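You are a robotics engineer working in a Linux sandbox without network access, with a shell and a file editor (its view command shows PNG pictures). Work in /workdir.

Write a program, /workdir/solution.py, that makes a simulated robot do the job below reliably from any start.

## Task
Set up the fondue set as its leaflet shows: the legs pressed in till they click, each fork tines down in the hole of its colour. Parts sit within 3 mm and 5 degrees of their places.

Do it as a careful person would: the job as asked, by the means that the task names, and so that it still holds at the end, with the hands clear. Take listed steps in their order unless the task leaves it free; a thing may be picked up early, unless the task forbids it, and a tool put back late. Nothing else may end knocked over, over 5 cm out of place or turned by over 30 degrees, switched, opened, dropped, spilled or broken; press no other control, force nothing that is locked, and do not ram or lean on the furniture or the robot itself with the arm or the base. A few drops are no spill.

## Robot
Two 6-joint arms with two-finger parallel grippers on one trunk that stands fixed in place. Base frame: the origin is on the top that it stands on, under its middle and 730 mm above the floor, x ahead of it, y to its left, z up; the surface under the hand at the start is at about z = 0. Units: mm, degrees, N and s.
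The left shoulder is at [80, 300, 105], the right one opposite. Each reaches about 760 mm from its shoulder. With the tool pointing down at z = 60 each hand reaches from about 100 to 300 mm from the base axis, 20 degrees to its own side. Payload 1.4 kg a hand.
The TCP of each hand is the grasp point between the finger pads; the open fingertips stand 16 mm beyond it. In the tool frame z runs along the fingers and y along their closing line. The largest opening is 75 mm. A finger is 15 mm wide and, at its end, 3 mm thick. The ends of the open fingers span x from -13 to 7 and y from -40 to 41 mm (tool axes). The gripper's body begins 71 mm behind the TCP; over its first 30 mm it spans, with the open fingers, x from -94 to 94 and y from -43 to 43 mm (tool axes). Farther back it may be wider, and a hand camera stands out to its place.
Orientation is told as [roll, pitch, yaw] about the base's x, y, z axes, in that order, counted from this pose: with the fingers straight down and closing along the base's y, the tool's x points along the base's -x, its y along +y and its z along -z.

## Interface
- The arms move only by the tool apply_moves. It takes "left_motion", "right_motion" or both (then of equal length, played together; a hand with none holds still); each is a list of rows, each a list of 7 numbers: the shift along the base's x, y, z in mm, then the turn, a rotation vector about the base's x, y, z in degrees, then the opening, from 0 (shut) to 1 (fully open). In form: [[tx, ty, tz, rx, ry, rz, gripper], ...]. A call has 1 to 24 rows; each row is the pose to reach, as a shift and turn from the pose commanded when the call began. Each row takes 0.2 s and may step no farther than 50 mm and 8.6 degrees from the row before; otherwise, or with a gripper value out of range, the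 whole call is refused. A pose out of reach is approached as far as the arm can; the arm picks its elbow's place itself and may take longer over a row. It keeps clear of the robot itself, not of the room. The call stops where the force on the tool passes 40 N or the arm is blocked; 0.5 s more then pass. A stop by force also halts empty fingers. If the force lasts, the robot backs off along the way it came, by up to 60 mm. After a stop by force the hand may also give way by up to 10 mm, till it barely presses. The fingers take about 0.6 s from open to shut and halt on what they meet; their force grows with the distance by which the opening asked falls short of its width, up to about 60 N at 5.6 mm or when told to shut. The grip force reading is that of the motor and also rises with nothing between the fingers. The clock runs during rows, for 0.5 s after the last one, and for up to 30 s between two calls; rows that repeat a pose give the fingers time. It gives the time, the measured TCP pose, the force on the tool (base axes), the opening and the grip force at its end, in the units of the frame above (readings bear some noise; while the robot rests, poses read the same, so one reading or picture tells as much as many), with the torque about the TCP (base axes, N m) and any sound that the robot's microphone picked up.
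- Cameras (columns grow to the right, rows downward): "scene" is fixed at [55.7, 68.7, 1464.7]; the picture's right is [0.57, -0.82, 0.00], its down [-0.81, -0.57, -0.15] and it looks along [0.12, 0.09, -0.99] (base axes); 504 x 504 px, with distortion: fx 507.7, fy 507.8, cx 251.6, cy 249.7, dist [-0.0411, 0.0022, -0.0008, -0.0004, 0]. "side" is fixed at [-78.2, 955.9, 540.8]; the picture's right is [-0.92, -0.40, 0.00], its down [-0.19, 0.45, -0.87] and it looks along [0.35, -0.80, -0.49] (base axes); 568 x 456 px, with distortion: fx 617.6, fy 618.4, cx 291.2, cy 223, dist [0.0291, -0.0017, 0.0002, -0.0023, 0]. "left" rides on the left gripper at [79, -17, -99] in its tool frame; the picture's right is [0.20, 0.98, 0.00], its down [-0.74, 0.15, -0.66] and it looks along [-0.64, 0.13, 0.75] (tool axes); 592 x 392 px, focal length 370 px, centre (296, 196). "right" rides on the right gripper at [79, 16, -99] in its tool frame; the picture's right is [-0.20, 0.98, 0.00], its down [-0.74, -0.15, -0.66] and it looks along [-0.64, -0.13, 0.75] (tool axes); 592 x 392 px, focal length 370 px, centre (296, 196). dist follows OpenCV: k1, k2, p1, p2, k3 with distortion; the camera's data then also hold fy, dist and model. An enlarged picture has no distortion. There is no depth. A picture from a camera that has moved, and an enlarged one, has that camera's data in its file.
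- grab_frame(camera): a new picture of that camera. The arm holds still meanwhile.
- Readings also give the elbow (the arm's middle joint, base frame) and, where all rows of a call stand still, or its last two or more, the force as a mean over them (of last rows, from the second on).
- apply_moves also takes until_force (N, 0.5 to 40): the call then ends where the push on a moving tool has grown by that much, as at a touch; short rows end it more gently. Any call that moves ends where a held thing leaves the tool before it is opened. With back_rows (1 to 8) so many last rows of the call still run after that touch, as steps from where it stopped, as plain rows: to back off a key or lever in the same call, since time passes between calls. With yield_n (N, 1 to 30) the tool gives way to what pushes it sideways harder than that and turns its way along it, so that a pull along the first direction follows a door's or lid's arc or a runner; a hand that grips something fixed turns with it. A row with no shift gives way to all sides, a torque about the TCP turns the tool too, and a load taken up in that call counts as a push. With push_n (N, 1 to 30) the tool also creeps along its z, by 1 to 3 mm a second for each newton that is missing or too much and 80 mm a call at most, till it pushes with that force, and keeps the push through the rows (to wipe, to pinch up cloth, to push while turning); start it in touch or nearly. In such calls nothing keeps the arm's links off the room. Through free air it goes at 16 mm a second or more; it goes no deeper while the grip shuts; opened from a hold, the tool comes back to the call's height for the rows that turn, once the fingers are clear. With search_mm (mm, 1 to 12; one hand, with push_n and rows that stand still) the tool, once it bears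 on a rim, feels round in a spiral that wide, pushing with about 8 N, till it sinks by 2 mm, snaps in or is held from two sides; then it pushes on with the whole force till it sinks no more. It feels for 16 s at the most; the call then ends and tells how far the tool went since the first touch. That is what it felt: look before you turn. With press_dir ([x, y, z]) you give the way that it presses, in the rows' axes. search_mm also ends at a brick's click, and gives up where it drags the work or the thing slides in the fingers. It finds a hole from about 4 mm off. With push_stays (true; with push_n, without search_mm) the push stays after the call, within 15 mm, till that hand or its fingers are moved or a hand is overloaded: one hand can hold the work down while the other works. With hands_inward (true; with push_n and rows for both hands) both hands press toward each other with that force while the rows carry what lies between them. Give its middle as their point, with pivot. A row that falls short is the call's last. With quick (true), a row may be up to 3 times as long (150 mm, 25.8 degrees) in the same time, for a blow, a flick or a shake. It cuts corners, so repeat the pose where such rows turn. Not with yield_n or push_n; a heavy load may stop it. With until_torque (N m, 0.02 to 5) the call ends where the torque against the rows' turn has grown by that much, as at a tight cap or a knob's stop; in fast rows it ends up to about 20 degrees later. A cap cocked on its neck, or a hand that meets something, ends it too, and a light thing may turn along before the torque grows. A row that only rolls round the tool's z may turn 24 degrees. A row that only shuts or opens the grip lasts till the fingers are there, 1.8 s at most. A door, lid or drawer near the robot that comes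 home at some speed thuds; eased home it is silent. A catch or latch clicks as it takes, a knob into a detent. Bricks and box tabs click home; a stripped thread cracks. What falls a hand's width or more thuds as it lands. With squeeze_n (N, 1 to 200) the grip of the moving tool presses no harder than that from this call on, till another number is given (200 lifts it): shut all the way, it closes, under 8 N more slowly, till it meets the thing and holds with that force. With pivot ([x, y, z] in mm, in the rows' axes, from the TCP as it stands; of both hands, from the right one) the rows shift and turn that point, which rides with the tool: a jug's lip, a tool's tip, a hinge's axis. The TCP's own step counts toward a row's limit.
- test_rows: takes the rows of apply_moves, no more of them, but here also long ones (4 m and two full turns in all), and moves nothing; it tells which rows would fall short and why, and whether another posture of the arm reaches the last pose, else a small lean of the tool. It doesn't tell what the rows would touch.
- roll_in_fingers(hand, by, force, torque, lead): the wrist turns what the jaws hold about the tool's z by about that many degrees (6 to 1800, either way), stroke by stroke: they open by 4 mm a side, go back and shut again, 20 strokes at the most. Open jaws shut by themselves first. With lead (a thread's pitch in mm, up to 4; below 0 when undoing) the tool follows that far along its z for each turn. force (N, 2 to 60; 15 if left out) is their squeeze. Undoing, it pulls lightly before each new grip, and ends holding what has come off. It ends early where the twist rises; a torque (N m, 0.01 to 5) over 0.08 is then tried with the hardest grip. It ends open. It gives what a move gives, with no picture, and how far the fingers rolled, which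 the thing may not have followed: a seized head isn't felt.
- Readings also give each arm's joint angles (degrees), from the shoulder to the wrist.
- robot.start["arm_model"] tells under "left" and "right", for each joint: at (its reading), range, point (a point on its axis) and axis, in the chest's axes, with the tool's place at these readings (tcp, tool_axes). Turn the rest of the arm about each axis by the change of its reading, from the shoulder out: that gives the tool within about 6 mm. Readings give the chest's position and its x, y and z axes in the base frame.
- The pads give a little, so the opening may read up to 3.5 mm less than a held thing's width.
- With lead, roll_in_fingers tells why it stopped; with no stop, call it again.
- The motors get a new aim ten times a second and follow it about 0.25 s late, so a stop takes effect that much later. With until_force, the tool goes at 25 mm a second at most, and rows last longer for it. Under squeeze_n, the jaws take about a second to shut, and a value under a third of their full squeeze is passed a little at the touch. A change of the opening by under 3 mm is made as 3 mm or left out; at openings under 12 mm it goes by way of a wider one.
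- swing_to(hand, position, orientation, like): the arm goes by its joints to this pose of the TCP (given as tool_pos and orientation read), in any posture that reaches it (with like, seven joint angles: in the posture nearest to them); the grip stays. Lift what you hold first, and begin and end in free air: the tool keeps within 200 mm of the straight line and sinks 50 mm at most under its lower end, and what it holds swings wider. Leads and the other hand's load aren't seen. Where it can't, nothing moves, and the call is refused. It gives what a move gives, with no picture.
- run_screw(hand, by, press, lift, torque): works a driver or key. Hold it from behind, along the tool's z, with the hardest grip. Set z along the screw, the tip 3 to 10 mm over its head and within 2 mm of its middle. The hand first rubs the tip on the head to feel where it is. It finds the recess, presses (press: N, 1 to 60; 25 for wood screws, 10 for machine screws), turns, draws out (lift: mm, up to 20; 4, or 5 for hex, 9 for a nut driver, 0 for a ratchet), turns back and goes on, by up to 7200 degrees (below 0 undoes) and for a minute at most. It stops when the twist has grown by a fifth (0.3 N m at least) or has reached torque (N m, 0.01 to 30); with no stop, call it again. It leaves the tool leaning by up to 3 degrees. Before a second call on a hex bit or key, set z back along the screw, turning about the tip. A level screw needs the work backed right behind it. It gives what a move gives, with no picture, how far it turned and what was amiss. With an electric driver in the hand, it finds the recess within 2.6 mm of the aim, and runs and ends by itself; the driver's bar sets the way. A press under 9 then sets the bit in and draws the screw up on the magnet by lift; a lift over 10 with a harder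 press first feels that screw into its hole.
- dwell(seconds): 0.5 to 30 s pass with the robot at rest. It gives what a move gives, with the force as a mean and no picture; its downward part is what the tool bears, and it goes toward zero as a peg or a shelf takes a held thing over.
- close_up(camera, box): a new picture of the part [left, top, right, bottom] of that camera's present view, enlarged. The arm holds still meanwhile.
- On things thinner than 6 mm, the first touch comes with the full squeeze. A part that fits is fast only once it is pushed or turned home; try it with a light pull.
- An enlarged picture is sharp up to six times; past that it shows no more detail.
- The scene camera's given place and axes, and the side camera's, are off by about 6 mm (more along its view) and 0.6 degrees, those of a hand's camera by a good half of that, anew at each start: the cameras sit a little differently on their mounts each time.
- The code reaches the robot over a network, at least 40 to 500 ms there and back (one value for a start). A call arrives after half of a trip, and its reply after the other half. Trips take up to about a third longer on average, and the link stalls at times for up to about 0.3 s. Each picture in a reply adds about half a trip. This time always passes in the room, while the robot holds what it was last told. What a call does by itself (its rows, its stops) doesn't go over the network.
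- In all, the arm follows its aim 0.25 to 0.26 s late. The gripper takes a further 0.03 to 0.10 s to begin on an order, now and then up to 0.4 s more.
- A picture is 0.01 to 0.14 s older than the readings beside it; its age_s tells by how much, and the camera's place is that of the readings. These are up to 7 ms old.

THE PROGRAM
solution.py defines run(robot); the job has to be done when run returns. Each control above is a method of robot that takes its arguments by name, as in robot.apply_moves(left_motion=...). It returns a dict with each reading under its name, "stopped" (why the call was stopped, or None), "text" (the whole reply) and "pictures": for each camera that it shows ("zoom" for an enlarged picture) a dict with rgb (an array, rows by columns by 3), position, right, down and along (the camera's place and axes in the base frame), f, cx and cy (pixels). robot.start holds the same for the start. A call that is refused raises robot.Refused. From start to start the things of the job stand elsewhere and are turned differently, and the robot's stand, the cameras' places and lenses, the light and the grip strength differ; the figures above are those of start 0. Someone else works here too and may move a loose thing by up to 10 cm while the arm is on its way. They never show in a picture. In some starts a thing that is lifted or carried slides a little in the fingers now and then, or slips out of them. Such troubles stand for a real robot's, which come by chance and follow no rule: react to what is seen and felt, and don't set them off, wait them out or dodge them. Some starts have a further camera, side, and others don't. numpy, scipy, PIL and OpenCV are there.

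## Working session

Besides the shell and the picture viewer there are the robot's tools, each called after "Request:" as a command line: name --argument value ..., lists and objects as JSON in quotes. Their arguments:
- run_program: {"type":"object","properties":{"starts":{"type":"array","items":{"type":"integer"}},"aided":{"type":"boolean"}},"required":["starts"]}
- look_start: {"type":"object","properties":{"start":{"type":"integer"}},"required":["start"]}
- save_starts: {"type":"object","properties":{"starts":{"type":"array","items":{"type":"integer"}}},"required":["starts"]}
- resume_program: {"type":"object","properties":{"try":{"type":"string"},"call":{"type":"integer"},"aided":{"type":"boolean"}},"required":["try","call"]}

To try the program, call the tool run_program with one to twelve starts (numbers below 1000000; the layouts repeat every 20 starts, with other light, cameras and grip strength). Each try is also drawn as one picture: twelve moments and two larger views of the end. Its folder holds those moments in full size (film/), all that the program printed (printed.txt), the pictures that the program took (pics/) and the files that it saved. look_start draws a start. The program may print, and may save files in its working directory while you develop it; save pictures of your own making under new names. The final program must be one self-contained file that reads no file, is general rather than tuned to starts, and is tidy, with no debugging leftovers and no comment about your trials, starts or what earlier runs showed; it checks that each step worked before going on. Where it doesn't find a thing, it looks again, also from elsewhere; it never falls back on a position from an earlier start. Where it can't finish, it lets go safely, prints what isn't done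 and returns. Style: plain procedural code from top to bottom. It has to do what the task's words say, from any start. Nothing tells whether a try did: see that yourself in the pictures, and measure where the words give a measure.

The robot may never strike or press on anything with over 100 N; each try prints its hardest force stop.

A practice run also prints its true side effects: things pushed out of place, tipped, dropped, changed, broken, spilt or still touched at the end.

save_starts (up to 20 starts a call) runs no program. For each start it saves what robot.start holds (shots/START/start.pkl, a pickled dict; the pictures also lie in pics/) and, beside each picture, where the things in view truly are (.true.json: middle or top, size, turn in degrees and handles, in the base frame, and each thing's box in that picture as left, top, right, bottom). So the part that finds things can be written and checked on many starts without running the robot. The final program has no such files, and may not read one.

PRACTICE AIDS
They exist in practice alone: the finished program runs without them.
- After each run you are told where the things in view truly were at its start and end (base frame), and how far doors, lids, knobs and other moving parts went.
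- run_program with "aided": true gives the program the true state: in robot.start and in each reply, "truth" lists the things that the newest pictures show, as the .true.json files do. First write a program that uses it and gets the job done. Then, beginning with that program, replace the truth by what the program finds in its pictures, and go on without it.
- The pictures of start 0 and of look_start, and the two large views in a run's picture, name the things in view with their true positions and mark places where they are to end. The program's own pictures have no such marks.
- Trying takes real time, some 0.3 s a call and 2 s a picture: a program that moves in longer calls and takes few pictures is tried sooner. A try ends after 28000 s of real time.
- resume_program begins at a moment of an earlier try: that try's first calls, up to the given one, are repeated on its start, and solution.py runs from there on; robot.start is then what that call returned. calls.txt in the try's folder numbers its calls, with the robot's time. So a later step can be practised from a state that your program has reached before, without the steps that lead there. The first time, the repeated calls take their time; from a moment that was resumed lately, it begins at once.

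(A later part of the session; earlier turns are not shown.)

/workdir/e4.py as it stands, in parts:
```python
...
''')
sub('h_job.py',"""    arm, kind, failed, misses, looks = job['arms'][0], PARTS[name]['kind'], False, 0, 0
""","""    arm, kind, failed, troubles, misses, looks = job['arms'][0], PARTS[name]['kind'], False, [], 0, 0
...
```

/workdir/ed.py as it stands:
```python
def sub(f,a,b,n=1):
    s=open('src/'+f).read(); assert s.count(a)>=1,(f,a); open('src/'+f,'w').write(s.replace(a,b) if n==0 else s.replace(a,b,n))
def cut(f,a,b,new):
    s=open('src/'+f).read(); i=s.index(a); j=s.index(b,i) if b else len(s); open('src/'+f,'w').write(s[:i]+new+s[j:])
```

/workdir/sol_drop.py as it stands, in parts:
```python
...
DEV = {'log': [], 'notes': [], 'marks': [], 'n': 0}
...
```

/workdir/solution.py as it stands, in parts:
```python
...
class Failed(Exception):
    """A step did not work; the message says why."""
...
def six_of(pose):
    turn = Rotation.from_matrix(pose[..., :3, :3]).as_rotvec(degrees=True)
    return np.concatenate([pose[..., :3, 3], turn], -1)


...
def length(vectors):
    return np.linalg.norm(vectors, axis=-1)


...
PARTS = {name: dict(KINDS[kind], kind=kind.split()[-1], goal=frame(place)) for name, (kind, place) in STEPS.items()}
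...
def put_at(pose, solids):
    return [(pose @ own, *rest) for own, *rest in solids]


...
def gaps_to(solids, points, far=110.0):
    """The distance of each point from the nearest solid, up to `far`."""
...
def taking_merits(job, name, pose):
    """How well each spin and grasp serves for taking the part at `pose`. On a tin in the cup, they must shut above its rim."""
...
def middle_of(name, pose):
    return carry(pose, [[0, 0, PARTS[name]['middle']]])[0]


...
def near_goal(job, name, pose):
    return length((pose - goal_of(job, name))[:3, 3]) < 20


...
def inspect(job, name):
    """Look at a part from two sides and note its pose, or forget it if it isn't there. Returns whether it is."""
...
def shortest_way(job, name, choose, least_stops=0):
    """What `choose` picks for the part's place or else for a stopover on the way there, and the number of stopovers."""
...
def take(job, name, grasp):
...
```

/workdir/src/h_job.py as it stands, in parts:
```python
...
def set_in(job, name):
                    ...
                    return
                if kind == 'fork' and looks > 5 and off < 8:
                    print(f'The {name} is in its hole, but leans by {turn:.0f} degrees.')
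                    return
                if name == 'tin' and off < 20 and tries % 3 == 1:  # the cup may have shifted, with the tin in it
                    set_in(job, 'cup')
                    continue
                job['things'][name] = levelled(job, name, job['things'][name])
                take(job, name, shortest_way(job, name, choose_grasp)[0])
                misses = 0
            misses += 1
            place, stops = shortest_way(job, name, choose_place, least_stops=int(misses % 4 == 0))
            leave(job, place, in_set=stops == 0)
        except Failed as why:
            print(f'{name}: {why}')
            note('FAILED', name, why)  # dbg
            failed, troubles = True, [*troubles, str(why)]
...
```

View /workdir/runs/041_start184/film.png

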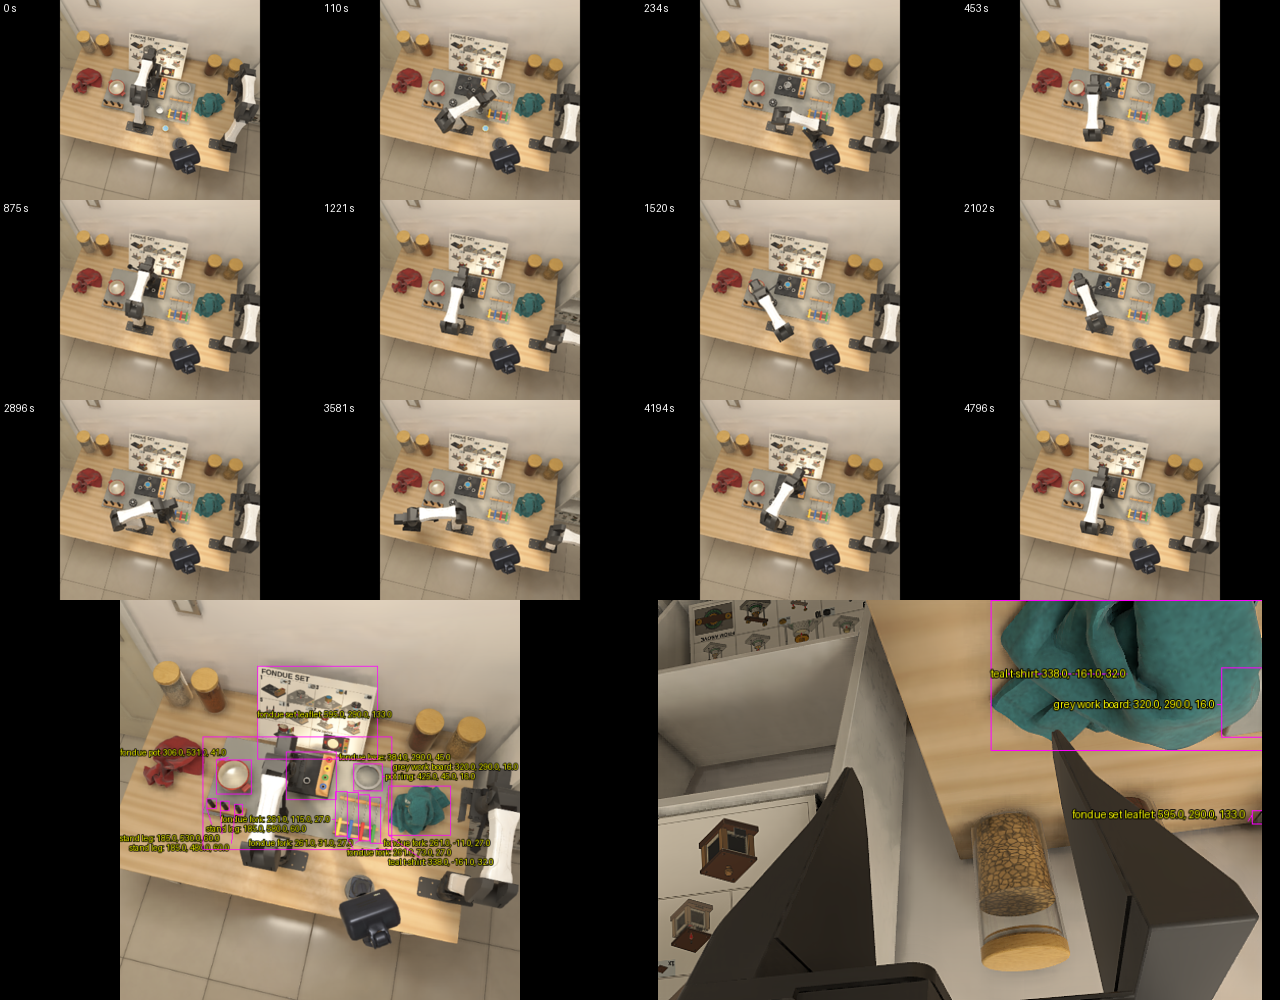

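```bash
cd /workdir && cat src/c_parts.py src/f_find.py src/z_dev.py
```

```text
# ------------------------------------------------------------------ the set's parts
# Each part's frame has its origin in the middle of its foot and z up, as it stands in the finished set.
# The base's frame has its origin on the table, under the middle of the burner's seat.

BOARD_TOP = 10.0
SOCKETS = circle(58, 41.3, 3)
HOLES = {'red': 54, 'yellow': 18, 'green': -18, 'blue': -54}
HOLE_ROW, BLOCK_TOP, HOLE_DEPTH, HOLE_PLAY = -117.0, 80.0, 48.0, 2.4
TINTS = {'red': RED, 'yellow': YELLOW, 'green': GREEN, 'blue': BLUE}
FINGERTIP = np.array([1.5, 0, 16])


def solid(low, high, radius=0.0, half=(0, 0), at=(0, 0), hollow=-1e4, lean=0):
    """An upright cylinder, tube or box."""
    return frame([*at, 0], [0, lean, 0]), np.array(half, float), radius, hollow, low, high


def base_shape(_eye):
    return np.vstack([round_edge(31.67, 34.4, LIGHT, 50)] + [round_edge(12.63, 41.3, LIGHT, 24, s[:2]) for s in SOCKETS]
                     + [round_edge(12.33, BLOCK_TOP, TINTS[c], 24, (x, HOLE_ROW)) for c, x in HOLES.items()])


def cup_shape(eye):
    rim = [half(round_edge(26, 27.5, LIGHT), eye, True), round_edge(23.5, 27.8, LIGHT, inward=True)]
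    return np.vstack([can_edge(26, 1.2, 27.5, eye, ANY, (40, 6))] + (rim if angle(eye - UP * 28, UP) < 75 else []))


def tin_shape(eye):
    top = [round_edge(18.4, 30, BLUE)]
    return np.vstack([can_edge(21.2, 1.4, 29.6, eye, ANY, (40, 6))] + (top if angle(eye - UP * 30, UP) < 75 else []))


def lid_shape(eye):
    dots = [round_edge(3.4, 16.8, LIGHT, 8, spot[:2]) for spot in circle(20, 0, 8)]
    return np.vstack([can_edge(29.6, 0.8, 15.6, eye, ANY), round_edge(8.05, 28.3, LIGHT, 16), *dots])


def leg_shape(eye):
    return np.vstack([can_edge(7.95, 0, 81, eye, DARK, (20, 20)), can_edge(3.3, 82, 92.7, eye, DARK, (12, 3), [1])])


def ring_shape(eye):
    return np.vstack([round_edge(54.1, 12, ANY, 60), round_edge(43.85, 12, ANY, 60),
                      half(round_edge(54.1, 0, ANY, 40), eye, True)])


def pot_shape(eye):
    rim = round_edge(59.8, 62.3, RED, 80)
    handles = [rounded_edge([x * 10.7, y * 62, 51.4], [x * 10.7, y * 72.5, 51.4], [x, 0, 0], 5.75, eye, RED, 7)
               for x in (-1, 1) for y in (-1, 1)]
    handles += [rounded_edge([-10, y * 72.75, 51.4], [10, y * 72.75, 51.4], [0, y, 0], 5.75, eye, RED, 7) for y in (-1, 1)]
    return np.vstack([round_edge(55.1, 62.5, RED, 80, inward=True), half(rim[np.abs(rim[:, 0]) > 20], eye, False), *handles])


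def fork_shape(eye, tint):
    """The sides of the shaft, and the sides and ends of the handle, whose edges are rounded by 3 mm."""
    corners, sight = grid([-2, 2], [-3.2, 3.2], [0]), unit(eye * [1, 1, 0])
    across, rows = np.cross(UP, sight), []
    for out in (across, -across):
        side = corners[np.argmax(corners @ out)] + out * 3
        rows += [straight_edge(side + UP * 118, side + UP * 173, out, tint, 16),
                 straight_edge(out * 2 + UP * 26, out * 2 + UP * 105, out, ANY, 12)]
    for z, out in ((114.7, -UP), (175, UP)):
        ray = unit(eye - UP * z)
        end = UP * z - sight * (corners @ sight).max() * np.sign(ray @ out) + unit(out - ray * (ray @ out)) * 3
        rows.append(straight_edge(end - across * 2.5, end + across * 2.5, out, tint, 5))
    return np.vstack(rows)


def grasps(tip, pitches, yaws=(0,), cost=0.0):
    """Tool poses in a part's frame with the fingertips at `tip`, turned about its axis, each with a cost."""
    return [(about('z', yaw) @ frame(tip) @ tilt(0, pitch) @ frame(-FINGERTIP), cost + abs(pitch - pitches[0]) / 100)
            for yaw in yaws for pitch in pitches]


def side_grasps(height, beyond, pitches):
    """Grasps for a part that has fallen over, with the fingertips `beyond` its axis."""
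    return [grasp for pitch in pitches for sign in (1, -1)
            for grasp in grasps([sign * beyond, 0, height], [sign * pitch], cost=1.5)]


ROUND, TWO_WAYS = about('z', np.arange(0, 360, 10)), about('z', [0, 180])
LEANS = (5, 10, 15, 20, 25, 30, 0, -5, -10, -15, -20, -26)
# width: across the grip; opening: to get round it; rise: straight up from where it lies; entry: straight down into its place;
# middle: the height on its axis about which it is looked for; rests: the ways it can lie, as lean and the middle's height;
# stand: how far its stand raises it; let_go: how far over its place it is let go; match: the least that shows it is there;
# within: how many mm and degrees it may be seen from its place, at the height `judged`;
# flip: where its foot is if a lying one is mistaken end for end; follows: the part, with some play, that it has to fit.
KINDS = {
    'cup': dict(shape=cup_shape, solids=[solid(0, 28, 26, hollow=23.5), solid(0, 3.5, 25)], spins=ROUND,
                grasps=grasps([0, 0, 11], LEANS) + side_grasps(14, 6, (40, 50, 130, 140, 165)),
                width=52, opening=70, rise=45, entry=8, middle=18, rests=[(0, 18), (90, 26), (180, 10)], match=0.45,
                flip=28),
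    'tin': dict(shape=tin_shape, solids=[solid(0, 30, 21.2)], spins=ROUND,
                grasps=(grasps([0, 0, 22], LEANS) + grasps([0, 0, 26.5], (0, 5), cost=1)
                        + side_grasps(15, 6, (40, 50, 130, 140, 165))),
                width=43, opening=60, rise=45, entry=20, middle=20, rests=[(0, 20), (90, 21.5), (180, 10)], let_go=5.5,
                match=0.5, within=(2.4, 5), flip=30, coloured=True, follows='cup'),
    'lid': dict(shape=lid_shape, solids=[solid(0, 16, 29.6), solid(15, 29, 8)], spins=ROUND, grasps=grasps([0, 0, 19], LEANS),
                width=16, opening=34, rise=45, entry=14, middle=15, rests=[(0, 15)], yaws=(0, 15, 30), match=0.52,
                within=(2.4, 5), follows='tin'),
    'leg': dict(shape=leg_shape, solids=[solid(0, 81.5, 8), solid(81, 94, 3.3)], spins=ROUND,
                grasps=grasps([0, 0, 58], LEANS) + side_grasps(60, 4, (50, 60, 70, 90)),
                width=16, opening=34, rise=55, entry=14, middle=50, rests=[(0, 50), (90, 8)], stand=2, match=0.5, flip=94),
    'ring': dict(shape=ring_shape, solids=[solid(0, 12, 54, hollow=43)], spins=ROUND,
                 grasps=sum((grasps([0, y, 2 + abs(pitch) / 12], [pitch], cost=pitch / 150 if pitch > 0 else 1)
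                             for y in (-48, 48) for pitch in (*range(10, 65, 5), 0, -10, -20)), []),
                 width=12, opening=30, rise=45, entry=14, middle=12, rests=[(0, 12)], match=0.42, flat=True),
    'pot': dict(shape=pot_shape, spins=TWO_WAYS,
                solids=[solid(8, 62, 59, hollow=54.5), solid(0, 10, 40), solid(7, 14, 55),
                        *(solid(47, 55, half=(15, 10), at=(0, y)) for y in (-68, 68))],
                grasps=sum((grasps([0, y, 38], (15, 20, 25, 30, 35, 10, 5, 0), (-90, -70, -55, -45, -35, 35, 45, 55, 70, 90))
                            for y in (-56, 56)), []),
                width=6, opening=26, rise=50, entry=12, middle=60, rests=[(0, 60)], yaws=range(0, 180, 10), match=0.42,
                within=(2.7, 3.5)),
    **{f'{colour} fork': dict(
        shape=partial(fork_shape, tint=tint), solids=[solid(0, 112, 1.9), solid(112, 178, 3, half=(1.8, 3))], spins=TWO_WAYS,
        grasps=(grasps([7, 0, 140], (65, 70, 60, 55, 50, 75, 90)) + grasps([-7, 0, 144], (-90, -100, -110, -80), cost=0.2)
                + grasps([1, 0, 140], (65, 70, 60, 55, 75), cost=0.1) + grasps([-2, 0, 144], (-90, -100, -110), cost=0.2)),
        width=13, opening=28, rise=45, entry=49, middle=140, rests=[(90, 5)], stand=12, match=0.39,
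        within=(3.5, 2.2), judged=89, flip=290, step=2, hue=unit(tint - tint.mean()))
       for colour, tint in TINTS.items()}}

# The leaflet's steps in order: the part's kind and its place in the base's frame.
STEPS = {'cup': ('cup', [0, 0, 27.3]), 'tin': ('tin', [0, 0, 31.7]), 'lid': ('lid', [0, 0, 48.7]),
         **{f'leg {k + 1}': ('leg', [*SOCKETS[k, :2], 28]) for k in range(3)},
         'ring': ('ring', [0, 0, 110]), 'pot': ('pot', [0, 0, 115]),
         **{f'{colour} fork': (f'{colour} fork', [x, HOLE_ROW, BLOCK_TOP - HOLE_DEPTH]) for colour, x in HOLES.items()}}
PARTS = {name: dict(KINDS[kind], kind=kind.split()[-1], goal=frame(place)) for name, (kind, place) in STEPS.items()}

BASE = dict(shape=base_shape, middle=0, yaws=range(-60, 61, 5),
            solids=[solid(0, 27, half=(80, 115), at=(4, -25)), solid(0, 34.4, 31.7),
                    solid(0, BLOCK_TOP, half=(72, 16), at=(0, HOLE_ROW)), *(solid(0, 41.3, 12.7, at=s[:2]) for s in SOCKETS)])
TABLE = solid(-50, 0, half=(2000, 2000))
BOARD_MIDDLE, BOARD_HALF = np.array([-60, -25]), np.array([163, 330])
# Round the base: its work board, the leaflet that leans behind it, room for other things beside and behind them,
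# and the unknown beyond the table.
SURROUNDINGS = [solid(-50, BOARD_TOP, half=BOARD_HALF, at=BOARD_MIDDLE),
                solid(-20, 345, half=(40, 235), at=(165, -35), lean=36), solid(0, 190, half=(150, 900), at=(320, 0)),
                solid(0, 115, half=(250, 200), at=(0, 565)), solid(0, 115, half=(250, 200), at=(0, -600)),
                solid(0, 2000, half=(500, 500), at=(440, -1240)), solid(0, 2000, half=(500, 2000), at=(830, 0))]


# ------------------------------------------------------------------ searching the table

def scene_views(robot, arms):
    """Enlarged pictures from the scene camera that together cover the table."""
    camera, views = read_camera(robot.start['pictures']['scene']), []
    hidden = [np.vstack(surface_points([part]) + circle(22, 0, 6)[:, None]) for arm in arms for part in arm_solids(arm)]
    for target in grid((-130, 170, 470), (-600, -300, 0, 300, 600), [20]):
        picture = take_picture(robot, 'scene', zoom_box(robot, 'scene', camera, target + grid([-190, 190], [-190, 190], [0])))
        views.append(dict(make_view(picture, read_camera(picture), hidden), target=target, reach=150))
        views[-1]['id'] = DEV['n']  # dbg
    return views


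def tops(solids, points):
    """The height of the highest of some solids at each point, or the table's."""
    heights = np.zeros(len(points))
    for part in solids:
        levels = surface_points([part])[:, 2]
        inside = gaps_to([part], points * [1, 1, 0] + UP * levels.mean(), 1.0) < 0
        heights = np.maximum(heights, inside * levels.max().round(3))
    return heights


def table_spots(job, step):
    """Spots where a loose part may lie: on the table, the board or the base's plate."""
    spots, surroundings = grid(np.arange(-40, 620, step), np.arange(-750, 750, step), [0]), put_at(job['base'], SURROUNDINGS)
    spots[:, 2] = tops([surroundings[0], *put_at(job['base'], BASE['solids'][:1])], spots)
    free = gaps_to([*surroundings[1:], solid(0, 70, 48)], spots + UP * 30) > 0
    return spots[free & (length(spots - job['arms'][0]['foot']) < 630)]


def leaning(thing, lean, yaws):
    """Poses of a thing that leans by so many degrees, with its middle at the origin."""
    return about('z', np.array(yaws)) @ about('y', -lean) @ frame(-UP * thing['middle'])


def resting(thing, spots, lean, height):
    """A way in which a thing may lie: its poses about its middle, and the places for that middle."""
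    return leaning(thing, lean, range(0, 360, 8) if lean == 90 else thing.get('yaws', [0])), spots + UP * height


def propped(job, name):
    """The ways in which a part that has fallen may lie on other things or lean against them: at each spot, as low as it can."""
    part, corner = PARTS[name], job['base'][:3, 3] - [300, 400, 0]
    solids = put_at(job['base'], SURROUNDINGS[:1]) + set_solids(job, name)
    ground = tops(solids, grid(range(500), range(700), [0]) + corner).reshape(500, 700).T
    spots, points = grid(range(60, 430, 4), range(60, 640, 4), [0]), surface_points(part['solids'], 12)
    turns = frame(turn=np.vstack([circle(lean, 0, lean // 3 + 1) for lean in range(0, 50, 12)]))
    shapes = carry(turns @ frame(-UP * part['middle']), points)
    heights = np.array([(pick_pixels(ground, spots[:, None] + shape) - shape[:, 2]).max(1) for shape in shapes])
    low = (heights < heights.min(0) + 3) & (heights.min(0) > BOARD_TOP + part['middle'] + 1)
    return [(turn @ leaning(part, 0, part.get('yaws', [0])), (spots + corner + np.outer(height, UP))[lowest])
            for turn, height, lowest in zip(turns, heights, low)]


def likely_spots(view, spots, thing):
    """The spots at which the view could show the thing's middle, in groups that are seen from about the same side."""
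    spots = spots[np.abs(spots - view['target'])[:, :2].max(1) <= view['reach']]
    pixels = project(view, spots)
    likely = pick_pixels(view['clear'], pixels) > 0
    if 'hue' in thing:
        hues = np.clip(128 + 100 * np.log(view['rgb'] + 25) @ thing['hue'], 0, 255).astype(np.uint8)
        likely &= pick_pixels(cv2.subtract(hues, cv2.medianBlur(hues, 51)), pixels) > 20
    groups = np.rint((spots[likely] - view['target']) / view['pose'][2, 3] * 3)[:, :2] @ [1, 100]
    return [spots[likely][groups == group] for group in np.unique(groups)]


def sightings(views, thing, ways, slack=(0, 0, 0)):
    """The best few places at which the views show something like a thing that lies in one of these ways, give or take
    some `slack` in height and lean: the match and pose of each."""
    found, middles, best, step = [], [], [], thing.get('step', 4)
    for view, (turns, spots) in product(views, ways):
        for near, turn in product(likely_spots(view, spots, thing), turns):
            if edge_on(view, thing, frame(near.mean(0)) @ turn):
                continue
            poses, edges = frame(near) @ turn, visible_edges(view, thing, frame(near.mean(0)) @ turn)
            poses = poses[np.argsort(-best_match(view, edges[::len(edges) // 14 + 1], poses, step))[:100]]
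            found += zip(best_match(view, edges, poses, step), poses, [view] * len(poses))
    for _, pose, view in sorted(found, key=lambda entry: -entry[0]):
        middle = carry(pose, [UP * thing['middle']])[0]
        if all(length(middle - other) > 15 for other in middles):
            middles.append(middle)
            best.append(search_pose([view], thing, pose, [8, 8, *slack, 8], frame(middle))[::-1])
        if len(best) == 12:
            break
    return best


def leads_to(job, views, name):
    """Where the views show something like a missing part, each with a value: its match, less for what is unlikely."""
    part, upset, known = PARTS[name], name in job['upset'], set_solids(dict(job, stands=[]))[1:]
    spots, found = table_spots(job, part.get('step', 4)), []
    spots = spots if upset else spots[spots[:, 2] <= BOARD_TOP]
    for lean, height in part['rests'] if upset else [np.add(part['rests'][0], (0, part.get('stand', 0)))]:
        free = spots[gaps_to(known + job['mistakes'].get(name, []), spots + UP * height) > 11]
        found += [(match - abs(lean - part['rests'][0][0]) / 1000, pose)
                  for match, pose in sightings(views, part, [resting(part, free, lean, height)])
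                  if in_sight(known, views[0]['pose'][:3, 3], middle_of(name, pose)[None], 3)[0]]
    if upset and name in ('cup', 'tin', 'lid', 'ring'):
        found += [(match - 0.03, pose) for match, pose in sightings(views, part, propped(job, name), (4, 8, 8))]
    likely = [solid(0, 99, at=job['last'][name][:2])] if name in job['last'] else put_at(job['base'], SURROUNDINGS[:1])
    return [(match - np.clip(gaps_to(likely, middle_of(name, pose)[None] * [1, 1, 0], 300.0)[0] - 110, 0, 150) / 1000, pose)
            for match, pose in found]


def has_room(job, name, pose):
    """Whether a part at this pose is clear of those that are known, and of what it has been mistaken for."""
    known, mistakes, middle = set_solids(dict(job, stands=[]))[1:], job['mistakes'].get(name, []), middle_of(name, pose)[None]
    return (gaps_to(known, middle)[0] > (0 if name in job['upset'] else 11) and gaps_to(mistakes, middle)[0] > 11
            and gaps_to(known + mistakes, carry(pose, surface_points(PARTS[name]['solids']))).min() > -8)


def note_parts(job, views, leads, least):
    """Add what the views show to the `leads` for each missing part, and take up the likeliest that matches well enough."""
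    for name, part in PARTS.items():
        if name in job['things']:
            continue
        leads[name] = [lead for lead in leads[name] + leads_to(job, views, name) if has_room(job, name, lead[1])]
        value, pose = max(leads[name], key=lambda lead: lead[0], default=(0, None))
        note('leads', name, least, ' '.join('%.2f%s%d' % (m, middle_of(name, p).round(), angle(p[:3, 2], UP)) for m, p in sorted(leads[name], key=lambda l: -l[0])[:3]))  # dbg
        if value > least * (0.9 if 'hue' in part else 1):
            job['things'][name] = pose


def search_by_hand(job, views, leads, names):
    """Look over the table with the hand's camera till these parts are found; first where the `views` are blind."""
    arm, spots = job['arms'][0], table_spots(job, 20) + UP * 20
    azimuth, reach, pitch, yaw = grid(range(-105, 106, 15), (200, 270, 340), (5, 15, 25), (-105, -70, 0, 70, 105)).T
    tools = (frame(arm['foot']) @ about('z', azimuth) @ frame(np.outer(reach, [1, 0, 0]) + UP * 190)
             @ about('y', -pitch) @ tilt(yaw))
    tools = tools[joint_room(arm, motor_angles(arm, tools)) > 3]
    tools = tools[arm_gaps(arm, motor_angles(arm, tools), obstacles(job, arm), hand_balls(arm, arm['opening'])).min(1) > 35]
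    local = carry(inverse(tools @ hand_camera(arm)), spots)
    sees = (np.abs(local[..., :2] / local[..., 2:] - [0, -0.22]) < [0.65, 0.22]).all(-1)
    sees &= (length(local) < 430) & (local[..., 2] > 0)
    hidden = np.all([pick_pixels(view['clear'], project(view, spots + circle(25, 0, 4)[:, None])) == 0 for view in views], 0)
    unseen = (0.05 + hidden.mean(0)) * np.exp(-gaps_to(put_at(job['base'], SURROUNDINGS[:1]), spots, 300.0) / 120)
    for name in set(names) & set(job['last']):
        unseen = unseen / 5 + (0.25 + hidden.mean(0)) * np.exp(-(length(spots - job['last'][name]) / 130) ** 2)
    for least in np.linspace(0.56, 0.36, 12):
        if all(name in job['things'] for name in names):
            break
        best = (sees @ unseen).argmax()
        if reaches(job, arm, tools[best]):
            note_parts(job, [dict(hand_view(arm), target=spots[sees[best]].mean(0), reach=260)], leads, least)
            unseen[sees[best]] /= 4
        sees[best] = False


def search(job, name, moved):
    """Look for a part that isn't where it was held to be, with the arms out of the way and high over the board.

    If it is thought to have `moved`, what has changed since the survey and lies near its last place comes first."""
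    wary = dict(job, stands=job['stands'] + put_at(job['base'], [solid(0, 72, half=BOARD_HALF + 60, at=BOARD_MIDDLE)]))
    rise(job['arms'][0])
    for arm in job['arms']:
        park(wary, arm, 100)
    views, leads = scene_views(job['robot'], job['arms']), {name: [] for name in PARTS}
    if moved:
        views = [dict(view, earlier=earlier) for view, earlier in zip(views, job['views'])]
    else:
        job = dict(job, last={})
    note_parts(job, views, leads, 0.5)
    for arm in job['arms']:
        park(wary, arm, 0)
    search_by_hand(job, views, leads, [name])


def dismiss(job, name, pose):
    """Note that what was taken for a part is something else."""
    job['things'].pop(name, None)
    job['mistakes'].setdefault(name, []).append(solid(0, 200, 12, at=middle_of(name, pose)[:2]))


def locate(job, name):
    """Find out exactly where a part is. Returns whether it was found."""
    for searches in range(10):
        if searches == 5:
            job['mistakes'].pop(name, None)
        if searches > 2:
            job['upset'].add(name)
        if searches:
            search(job, name, moved=searches % 3 != 2)
        if name not in job['things']:
            continue
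        guess = job['things'][name]
        try:
            if inspect(job, name):
                return True
        except Failed as why:
            if near_goal(job, name, guess) or isinstance(why, Stopped):
                raise
            del job['things'][name]
        if searches:
            dismiss(job, name, guess)
        else:
            job['last'][name] = middle_of(name, guess)
    return False


def survey(robot, arms):
    """Find the base and the parts, and calibrate both arms. The arm nearer to the base works, the other one watches."""
    for swing in (100, 50, 0):
        for arm in arms:
            way = [np.linspace(a, b, 25) for a, b in ((angles_now(arm), folded(arm, 0)), (folded(arm, 0), folded(arm, swing)))]
            play(arm, paced(arm, np.vstack(way), 45))
        views = scene_views(robot, arms)
        spots = grid(np.arange(200, 620, 4), np.arange(-600, 600, 4), [0])
        match, base = max(sightings(views, BASE, [resting(BASE, spots, 0, 0)]), key=lambda lead: lead[0])
        note('base at', match, six_of(base))  # dbg
        if match > 0.6:
            break
    else:
        raise Failed("the base can't be found")
    arms.sort(key=lambda arm: length(arm['foot'] - base[:3, 3]))
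    job = dict(robot=robot, arms=arms, base=base, views=views, things={}, stands=[],
               last={}, upset=set(), mistakes={}, clicked=set())
    leads = {name: [] for name in PARTS}
    note_parts(job, views, leads, 0.58)
    for arm, count in zip(arms[::-1], (3, 8)):
        park(job, arms[1], 0)
        park(job, arm, 0)
        calibrate(job, arm, count)
    search_by_hand(job, views, leads, PARTS)
    job['stands'] = [solid(0, 32, 28, at=pose[:2, 3]) for name, pose in job['things'].items() if PARTS[name]['kind'] == 'leg']
    job['shunned'] = [part for name, pose in job['things'].items() if PARTS[name]['kind'] == 'fork'
                      for part in put_at(pose, [solid(0, 178, 25)])]
    return job


# ---- development harness
import pickle as _pickle, traceback as _tb
np.set_printoptions(precision=2, suppress=True, linewidth=200)
DEV = {'log': [], 'notes': [], 'marks': [], 'n': 0}
def note(*a):
    s = ' '.join(('%.2f' % x) if isinstance(x, (float, np.floating)) else str(x) for x in a)
    DEV['notes'].append('[%d] %s' % (DEV['n'], s))
    if DEV.get('echo'): print(DEV['notes'][-1])
def extra(reply):
    return ' | '.join(l for l in reply['text'].split('\n') if not l.startswith(('left_', 'right_', 'chest', 'clock', 'left joints', 'right joints', 'truth')))[:400]
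def mark(name, data):
    DEV['marks'].append((DEV['n'], name, data))
class Spy:
    def __init__(s, robot):
        s.robot, s.start, s.Refused = robot, robot.start, robot.Refused
        s.keep('start', {}, robot.start)
    def keep(s, name, kw, r):
        r = dict(r)
        r['pictures'] = {c: {k: (cv2.imencode('.png', v[:, :, ::-1])[1] if k == 'rgb' else v) for k, v in p.items()} for c, p in r.get('pictures', {}).items()}
        r['kw'] = kw
        DEV['log'].append((name, r))
    def __getattr__(s, name):
        def call(**kw):
            r = getattr(s.robot, name)(**kw)
            DEV['n'] += 1
            s.keep(name, kw, r)
            if 'truth' in r: DEV['truth'] = r['truth']
            return r
        return call
_run = run
def run(robot):
    try:
        _run(Spy(robot))
    except Exception:
        t = _tb.format_exc(); print(t[-900:]); note(t)
    if not DEV.get('replay'):
        _pickle.dump(DEV['log'], open('log.pkl', 'wb'))
        _pickle.dump(DEV['marks'], open('marks.pkl', 'wb'))
        open('notes.txt', 'w').write('\n'.join(DEV['notes']) + '\n')
def side(job, place, size=45):
    robot = job['robot']
    if 'side' in robot.start['pictures']:
        take_picture(robot, 'side', zoom_box(robot, 'side', read_camera(robot.start['pictures']['side']), grid([-size, size], [-size, size], [-size, size]) + place))
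```

```bash
cd /workdir && cat src/e_look.py | sed -n 95,251p; ls runs/041_start184/pics | grep png | sort -n | awk -F_ '$1>95 && $1<330' | tr '\n' ' '; cat pm.py | head -30
```

```text
            else:  # the sights contradict each other
                del sights[-1 if len(sights) > 2 else 0:]
    if len(sights) > 4:
        arm['fit'] = least_squares(partial(misses, usual=5), arm['fit']).x
    if len(sights) < count / 2:
        raise Failed(f"the {arm['hand']} hand's camera can't make out the base")
    note('fit', arm['fit'], length(misses(arm['fit'])[:-18].reshape(-1, 6)))  # dbg
    mark('arm', {k: v for k, v in arm.items() if k not in ('robot', 'reply')})  # dbg


def anchored(job, view, doubt):
    """The view with its camera's pose corrected by the base, or None if it doesn't show the base where that is held to be."""
    if doubt > 1:
        pose, quality, _ = base_in(job, view, doubt)
    else:
        pose, quality, _ = fit_outline([behind(job, view)], BASE, job['base'], [1.2, 1.2, 0.7, 0.2, 0.2, 0.2], 3)
    note('base', quality, six_of(inverse(job['base']) @ pose))  # dbg
    return dict(view, pose=job['base'] @ inverse(pose) @ view['pose']) if quality > 0.6 else None


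def middle_of(name, pose):
    return carry(pose, [[0, 0, PARTS[name]['middle']]])[0]


def goal_of(job, name):
    return job['base'] @ PARTS[name]['goal']


def part_in(job, views, name, guess, spread, axes=None, share=1.0):
    """A part's pose in some views, or None if they don't show it within `spread` of `guess`."""
    views, part = [behind(job, view, name) for view in views], PARTS[name]
    axes = frame(middle_of(name, guess)) if axes is None else axes
    pose, match = search_pose(views, part, guess, spread, axes)
    pose = fit_outline(views, part, guess, np.array(spread) / 2, 1.5, axes, pose)[0]
    if name == 'pot' and len(views) > 1:  # only its small handles tell how it is turned
        upright = frame(middle_of(name, pose))
        start, match = search_pose(views, part, pose, [2, 2, 2, 1, 1, 12], upright)
        pose = fit_outline(views, part, pose, [1, 1, 1, 0.5, 0.5, 6], 1.5, upright, start)[0]
    note('part', name, len(views), match, six_of(inverse(axes) @ pose @ inverse(guess) @ axes), pose[:3, 3])  # dbg
    return pose if match > part['match'] * share else None


def evidence(job, views, name, pose):
    """How strongly the views speak for a pose: its match, weighed by how much of the outline they show."""
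    outlines = [visible_edges(behind(job, view, name), PARTS[name], pose) for view in views]
    counts = [int(pick_pixels(view['clear'], project(view, edges[:, :3], pose)).sum()) for view, edges in zip(views, outlines)]
    matches = [best_match(view, edges, pose[None], 0.7)[0] for view, edges in zip(views, outlines)]
    note('evidence', name, np.array(matches), counts)  # dbg
    return np.dot(matches, counts) / (sum(counts) + 1) ** 0.5


def near_goal(job, name, pose):
    return length((pose - goal_of(job, name))[:3, 3]) < 20


def could_lie(job, name, pose):
    """Whether a loose part could lie like this: on something, and not sunk into anything."""
    under = [TABLE, *put_at(job['base'], SURROUNDINGS[:1]), *set_solids(dict(job, stands=[]), name)]
    gaps = gaps_to(under, carry(pose, surface_points(PARTS[name]['solids'])))
    return -8 < gaps.min() < 9 + PARTS[name].get('stand', 0) and gaps_to(under[2:], middle_of(name, pose)[None])[0] > 1


def views_of_loose(job, name, pose):
    """Two views of a part that lies about, from the working hand."""
    arm, views = job['arms'][0], []
    distances = (230, 270, 320) if PARTS[name]['kind'] in ('pot', 'ring', 'fork') else (170, 210, 270)
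    park(job, job['arms'][1], 0)
    points, face = outline_points(PARTS[name], pose, 15), pose[:3, 2] if PARTS[name].get('flat') else UP
    for tool in two_viewpoints(job, arm, middle_of(name, pose), distances, name, points, face=face):
        travel(job, arm, tool)
        views.append(hand_view(arm))
    return views


def set_viewpoints(job, arm, name, pose):
    """Two tool poses that show a part at or over its place together with the base, and the points to enlarge."""
    target, marks, shown = pose[:3, 3] + UP * 15, outline_points(BASE, job['base'], 13), None
    if PARTS[name]['kind'] == 'fork':
        marks = carry(job['base'], grid(np.linspace(-68, 68, 6), [HOLE_ROW - 13, HOLE_ROW + 13], [BLOCK_TOP]))
        target[2], shown = BLOCK_TOP + 35, [*marks, *(circle(20, BLOCK_TOP + 135, 4) + target * [1, 1, 0])]
    return two_viewpoints(job, arm, target, (180, 220, 270, 330, 400), name, outline_points(PARTS[name], pose, 13), marks), shown


def views_in_set(job, arm, name, pose):
    """Two views of a part at or over its place, corrected by the base where they show it."""
    (tools, shown), views = set_viewpoints(job, arm, name, pose), []
    for tool in tools:
        travel(job, arm, tool)
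        views.append(hand_view(arm, shown))
    park(job, job['arms'][1], 0)
    return [view for view in (anchored(job, view, 2) for view in views) if view] or [dict(view, adrift=True) for view in views]


def inspect(job, name):
    """Look at a part from two sides and note its pose, or forget it if it isn't there. Returns whether it is."""
    (arm, helper), kind, guess = job['arms'], PARTS[name]['kind'], job['things'][name]
    if not near_goal(job, name, guess):
        views = views_of_loose(job, name, guess)
    elif kind == 'fork':
        views = views_in_set(job, helper, name, guess)
    else:
        park(job, helper, 0)
        views = views_in_set(job, arm, name, guess)
    lean = {'cup': 18, 'tin': 18, 'lid': 18, 'fork': 8}.get(kind, 6)
    turn = {'lid': 23, 'pot': 8}.get(kind, 8 * (abs(guess[2, 2]) < 0.7))
    starts = [guess]
    if 'flip' in PARTS[name] and guess[2, 2] < 0.7:
        starts.append(guess @ frame(UP * PARTS[name]['flip']) @ about('x', 180))
    rounds = [(starts, [12, 12, 10, lean, lean, turn], 1), (starts, [22, 22, 18, 22, 22, turn * 2], 1.1)]
    if name in job['upset'] and kind in ('cup', 'tin', 'lid'):  # it may lie cocked on an edge
        middle = frame(middle_of(name, guess))
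        rounds.append((middle @ frame(turn=circle(35, 0, 6)) @ inverse(middle) @ guess, [18, 18, 14, 15, 15, turn], 1.1))
    del job['things'][name]
    for starts, spread, share in rounds:
        poses = [part_in(job, views, name, start, spread, share=share) for start in starts]
        poses = [pose for pose in poses if pose is not None and (near_goal(job, name, pose) or could_lie(job, name, pose))
                 and not all(edge_on(view, PARTS[name], pose) for view in views)]
        if poses:
            job['things'][name] = max(poses, key=partial(evidence, job, views, name))
            break
    pose = job['things'].get(name)  # dbg
    mark('inspect', (name, [(v['id'], v['pose'], v['tool']) for v in views], guess, pose))  # dbg
    return name in job['things']


def check_grip(job, arm, fresh=False):
    """Look where a freshly taken part sits in the fingers, or whether it has slid since. Returns the view."""
    name, view = arm['holds'], hand_view(arm)
    part, tool, views = PARTS[name], view['tool'], [behind(job, view, name)]
    guess = tool @ arm['held']
    near = fit_outline(views, part, guess, [2.5, 0.4, 2.5, 0.7, 1, 0.7], 2.5, tool)[0]
    start = search_pose(views, part, guess, [9, 0.7, 12, 2, 14, 2], tool)[0]
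    far = fit_outline(views, part, guess, [5, 0.5, 6, 1.2, 7, 1.2], 1.5, tool, start)[0]
    gain = outline_length(views[0], part, far) / outline_length(views[0], part, near)
    moved = length((near - guess)[:3, 3])
    note('held', name, 'near', six_of(inverse(tool) @ near @ inverse(arm['held'])), 'gain', gain, six_of(inverse(tool) @ far @ inverse(arm['held'])))  # dbg
    if gain > 1.12 and length((far - near)[:3, 3]) > 1.5:
        arm.update(held=inverse(tool) @ far, seen=inverse(tool) @ far, slid=True)
    elif fresh or moved > 2 and outline_length(views[0], part, near) > 1.12 * outline_length(views[0], part, guess):
        arm.update(held=inverse(tool) @ near, seen=inverse(tool) @ near, slid=not fresh)
    return view


def watch_grip(job):
    """Look with the other hand, from two sides, how the held part stands to the base. Returns whether that worked."""
    arm, helper = job['arms']
    name, believed = arm['holds'], tool_now(arm) @ arm['held']
    try:
        views = views_in_set(job, helper, name, believed)
    except Failed:
        park(job, helper, 0)
        return False
    spread = [8, 3, 2 if PARTS[name]['kind'] == 'leg' else 8, 2, 9, 2]
    pose = None if 'adrift' in views[0] else part_in(job, views, name, believed, spread, tool_now(arm), 0.75)
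    if pose is not None:
        arm['held'] = inverse(tool_now(arm)) @ pose
    return pose is not None
101_left.png 104_left.png 108_left.png 118_left.png 121_left.png 125_left.png 128_left.png 132_left.png 135_left.png 141_left.png 144_left.png 147_left.png 163_left.png 166_left.png 169_left.png 173_left.png 177_zoom.png 178_zoom.png 179_zoom.png 181_zoom.png 182_zoom.png 183_zoom.png 184_zoom.png 185_zoom.png 186_zoom.png 187_zoom.png 188_zoom.png 189_zoom.png 190_zoom.png 191_zoom.png 192_zoom.png 198_left.png 201_left.png 205_left.png 209_left.png 213_left.png 219_left.png 223_left.png 230_zoom.png 231_zoom.png 232_zoom.png 233_zoom.png 234_zoom.png 235_zoom.png 236_zoom.png 237_zoom.png 238_zoom.png 239_zoom.png 240_zoom.png 241_zoom.png 242_zoom.png 243_zoom.png 244_zoom.png 250_left.png 253_left.png 256_left.png 260_left.png 263_left.png 267_left.png 271_left.png 274_left.png 277_left.png 280_left.png 284_left.png 287_left.png 291_zoom.png 292_zoom.png 293_zoom.png 294_zoom.png 295_zoom.png 296_zoom.png 297_zoom.png 298_zoom.png 299_zoom.png 300_zoom.png 301_zoom.png 302_zoom.png 303_zoom.png 304_zoom.png 305_zoom.png 312_left.png 315_left.png 319_left.png 322_left.png 325_left.png 328_left.png # pm.py RUN_START cols scale from to [cam]: the program's own pictures of a run
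import sys,glob,cv2,numpy as np,os
r,s=sys.argv[1].split('_');d='runs/%03d_start%s/pics/'%(int(r),s);cols,sc,a,b=int(sys.argv[2]),float(sys.argv[3]),int(sys.argv[4]),int(sys.argv[5])
fs=sorted((int(os.path.basename(f).split('_')[0]),f) for f in glob.glob(d+'*.png'));ims=[]
for n,f in fs:
    if a<=n<=b and (len(sys.argv)<7 or sys.argv[6] in f):
        im=cv2.resize(cv2.imread(f),(int(592*sc),int(392*sc)),interpolation=cv2.INTER_AREA);cv2.putText(im,os.path.basename(f)[:-4],(3,14),0,0.5,(0,255,255),1);ims.append(im)
ims+=[ims[0]*0]*(-len(ims)%cols)
cv2.imwrite('v/a.png',np.vstack([np.hstack(ims[i:i+cols]) for i in range(0,len(ims),cols)]))
```

```bash
cd /workdir && python3 pm.py 41_184 6 0.5 41 330 left
```

```text
(no output)
```

View /workdir/v/a.png

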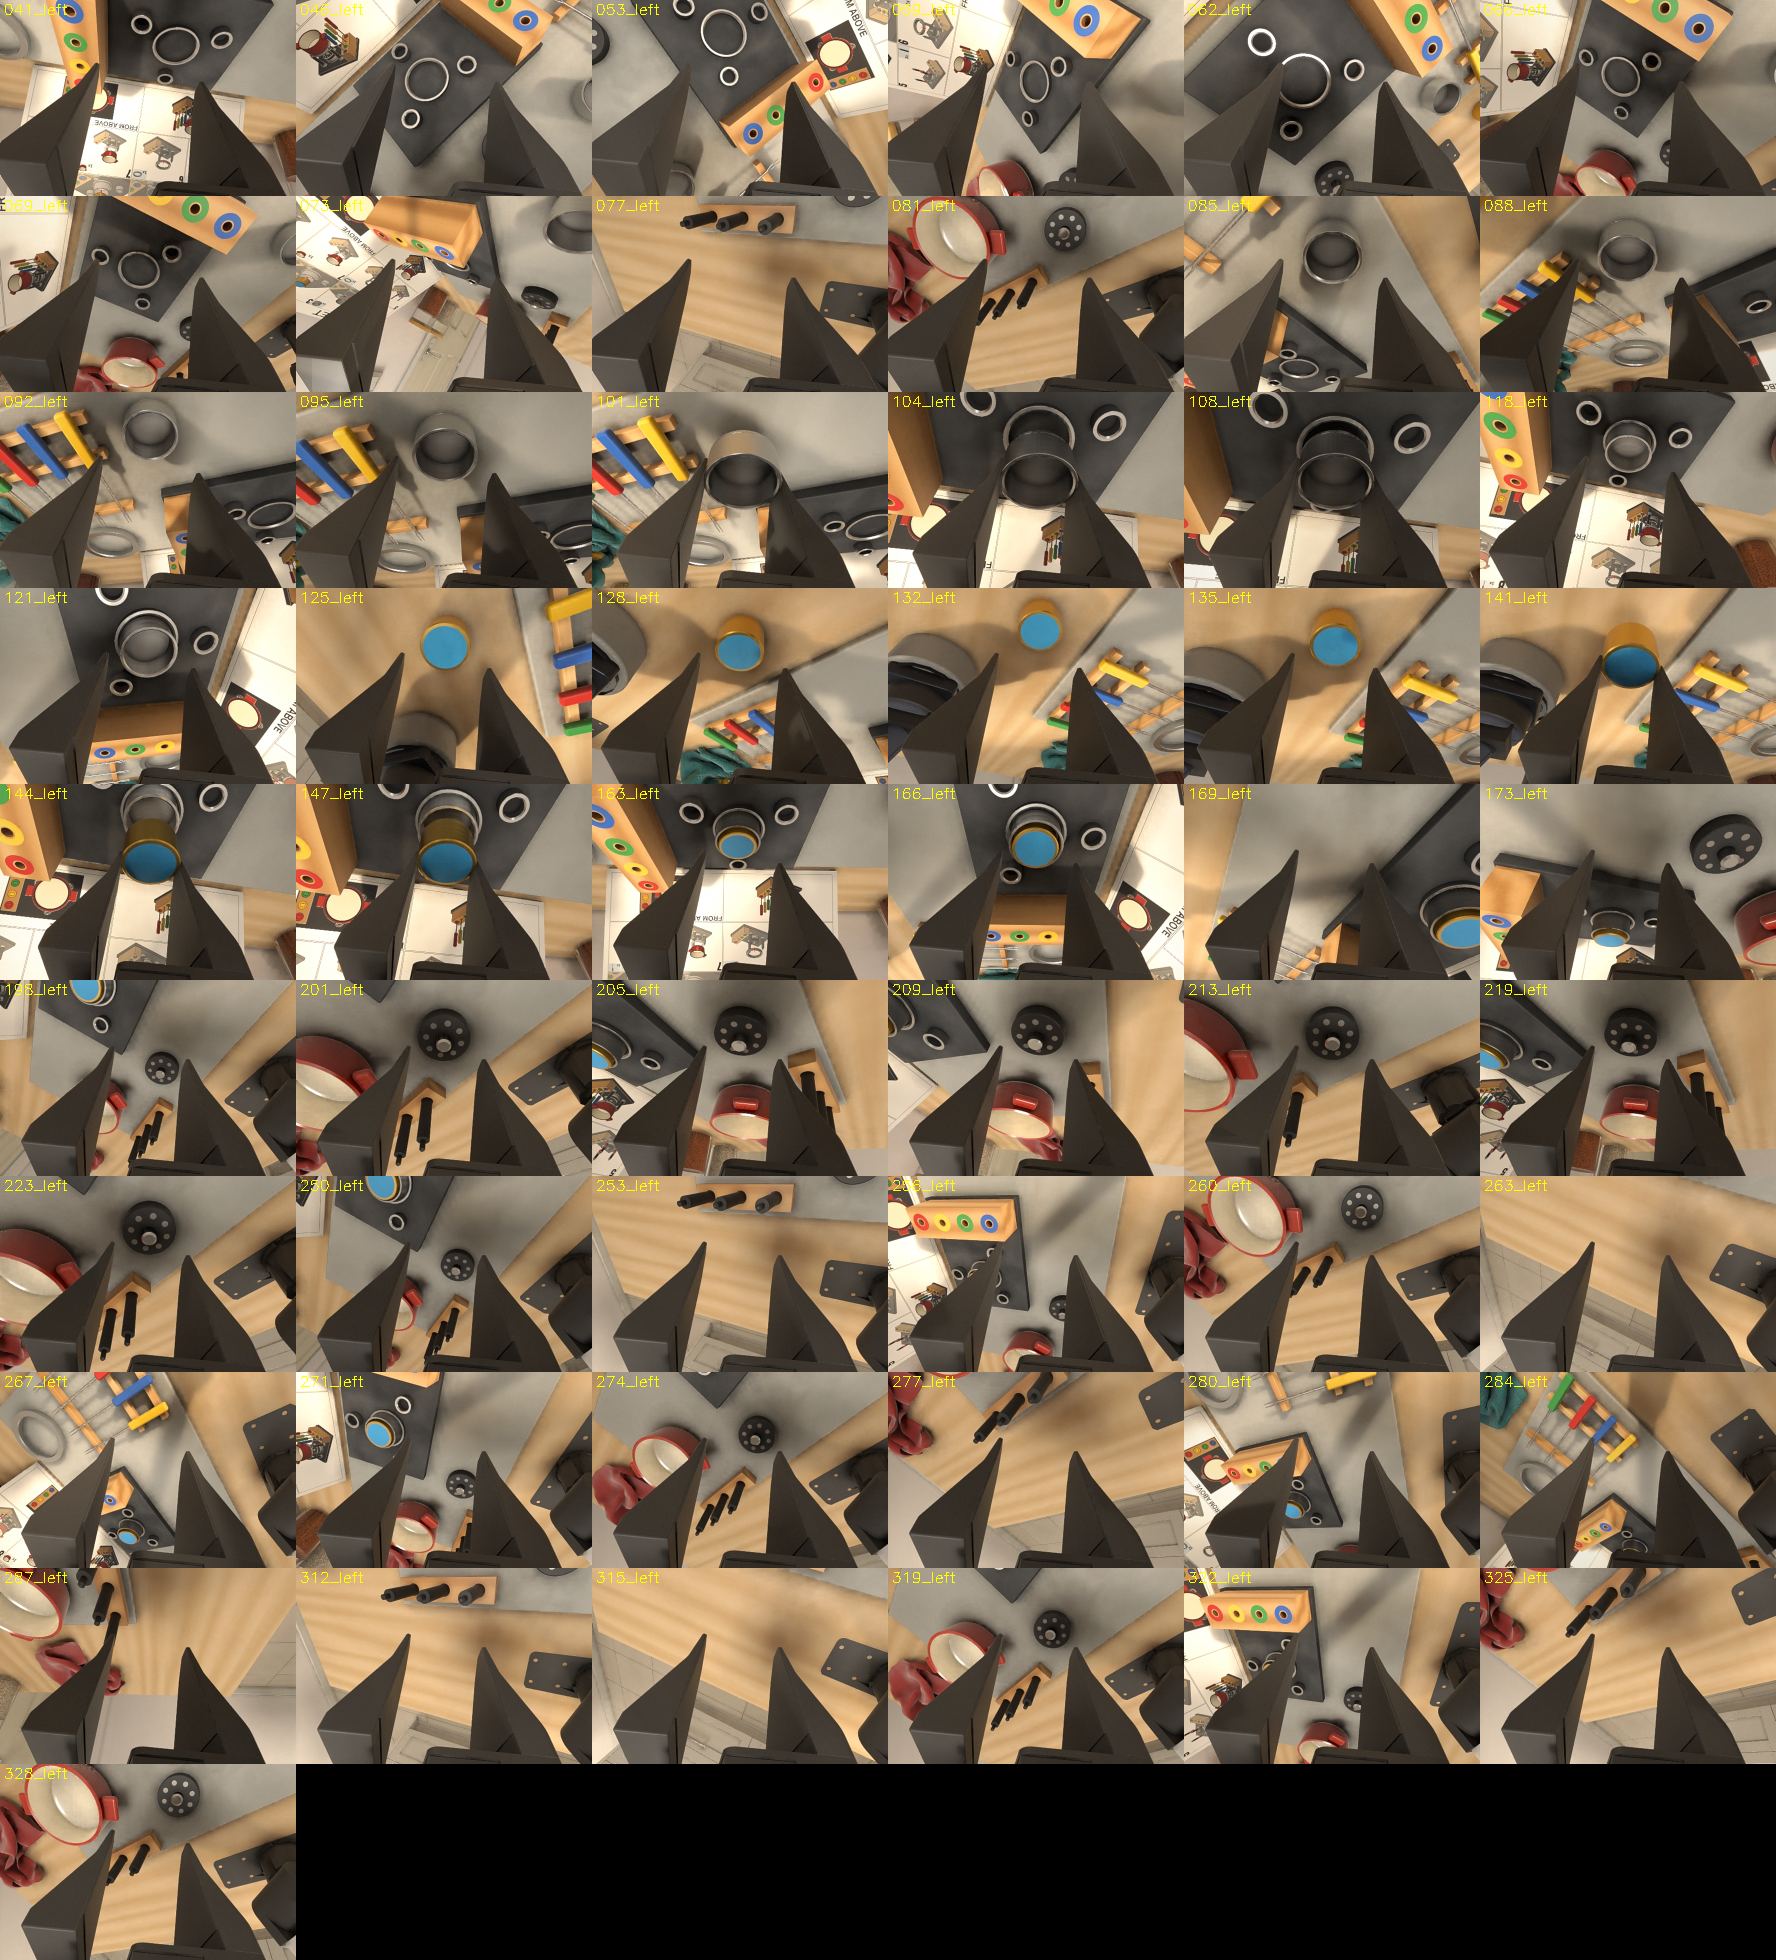

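```bash
cd /workdir && cat stop_hook.txt mk.sh && python3 - <<'P'
from ed import *
sub('f_find.py','''def survey(robot, arms):''','''def check_neighbours(job, name):
    """Look again at the loose parts that are held to lie close by a part, and forget those that aren't there."""
    middle = middle_of(name, job['things'][name])[None]
    for other, pose in list(job['things'].items()):
        close = other != name and gaps_to(put_at(pose, PARTS[other]['solids']), middle)[0] < 70
        note('neighbour', other, close, six_of(pose))  # dbg
        if close and not near_goal(job, other, pose) and not inspect(job, other):
            job['stands'] = [stand for stand in job['stands'] if length((stand[0] - pose)[:2, 3]) > 20]


def survey(robot, arms):''')
sub('h_job.py','''                take(job, name, shortest_way(job, name, choose_grasp)[0])''','''                if taking_merits(job, name, job['things'][name]).max() <= 0:
                    check_neighbours(job, name)
                take(job, name, shortest_way(job, name, choose_grasp)[0])''')
P
./mk.sh; cat >> solution.py <<'P'

_set_in = set_in
def set_in(job, name):
    if name == 'leg 2':
        raise Failed('enough')
    _set_in(job, name)
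_note = note
def note(*a):
    _note(*a)
    if a[0] == 'FAILED' and sum('FAILED' in n for n in DEV['notes']) > 1 or DEV['n'] > 520:
        DEV['n'] = 0
        raise KeyError('stop')
P
python3 -m py_compile solution.py
```

```text
_set_in = set_in
def set_in(job, name):
    if name == STOP: raise Failed('dev stop')
    _set_in(job, name)
#!/bin/bash
cd /workdir; cat src/[a-x]_*.py "$@" src/z_dev.py > solution.py && python3 -m py_compile solution.py && wc -l solution.py
python3 chk.py
1825 solution.py
unused: []
```

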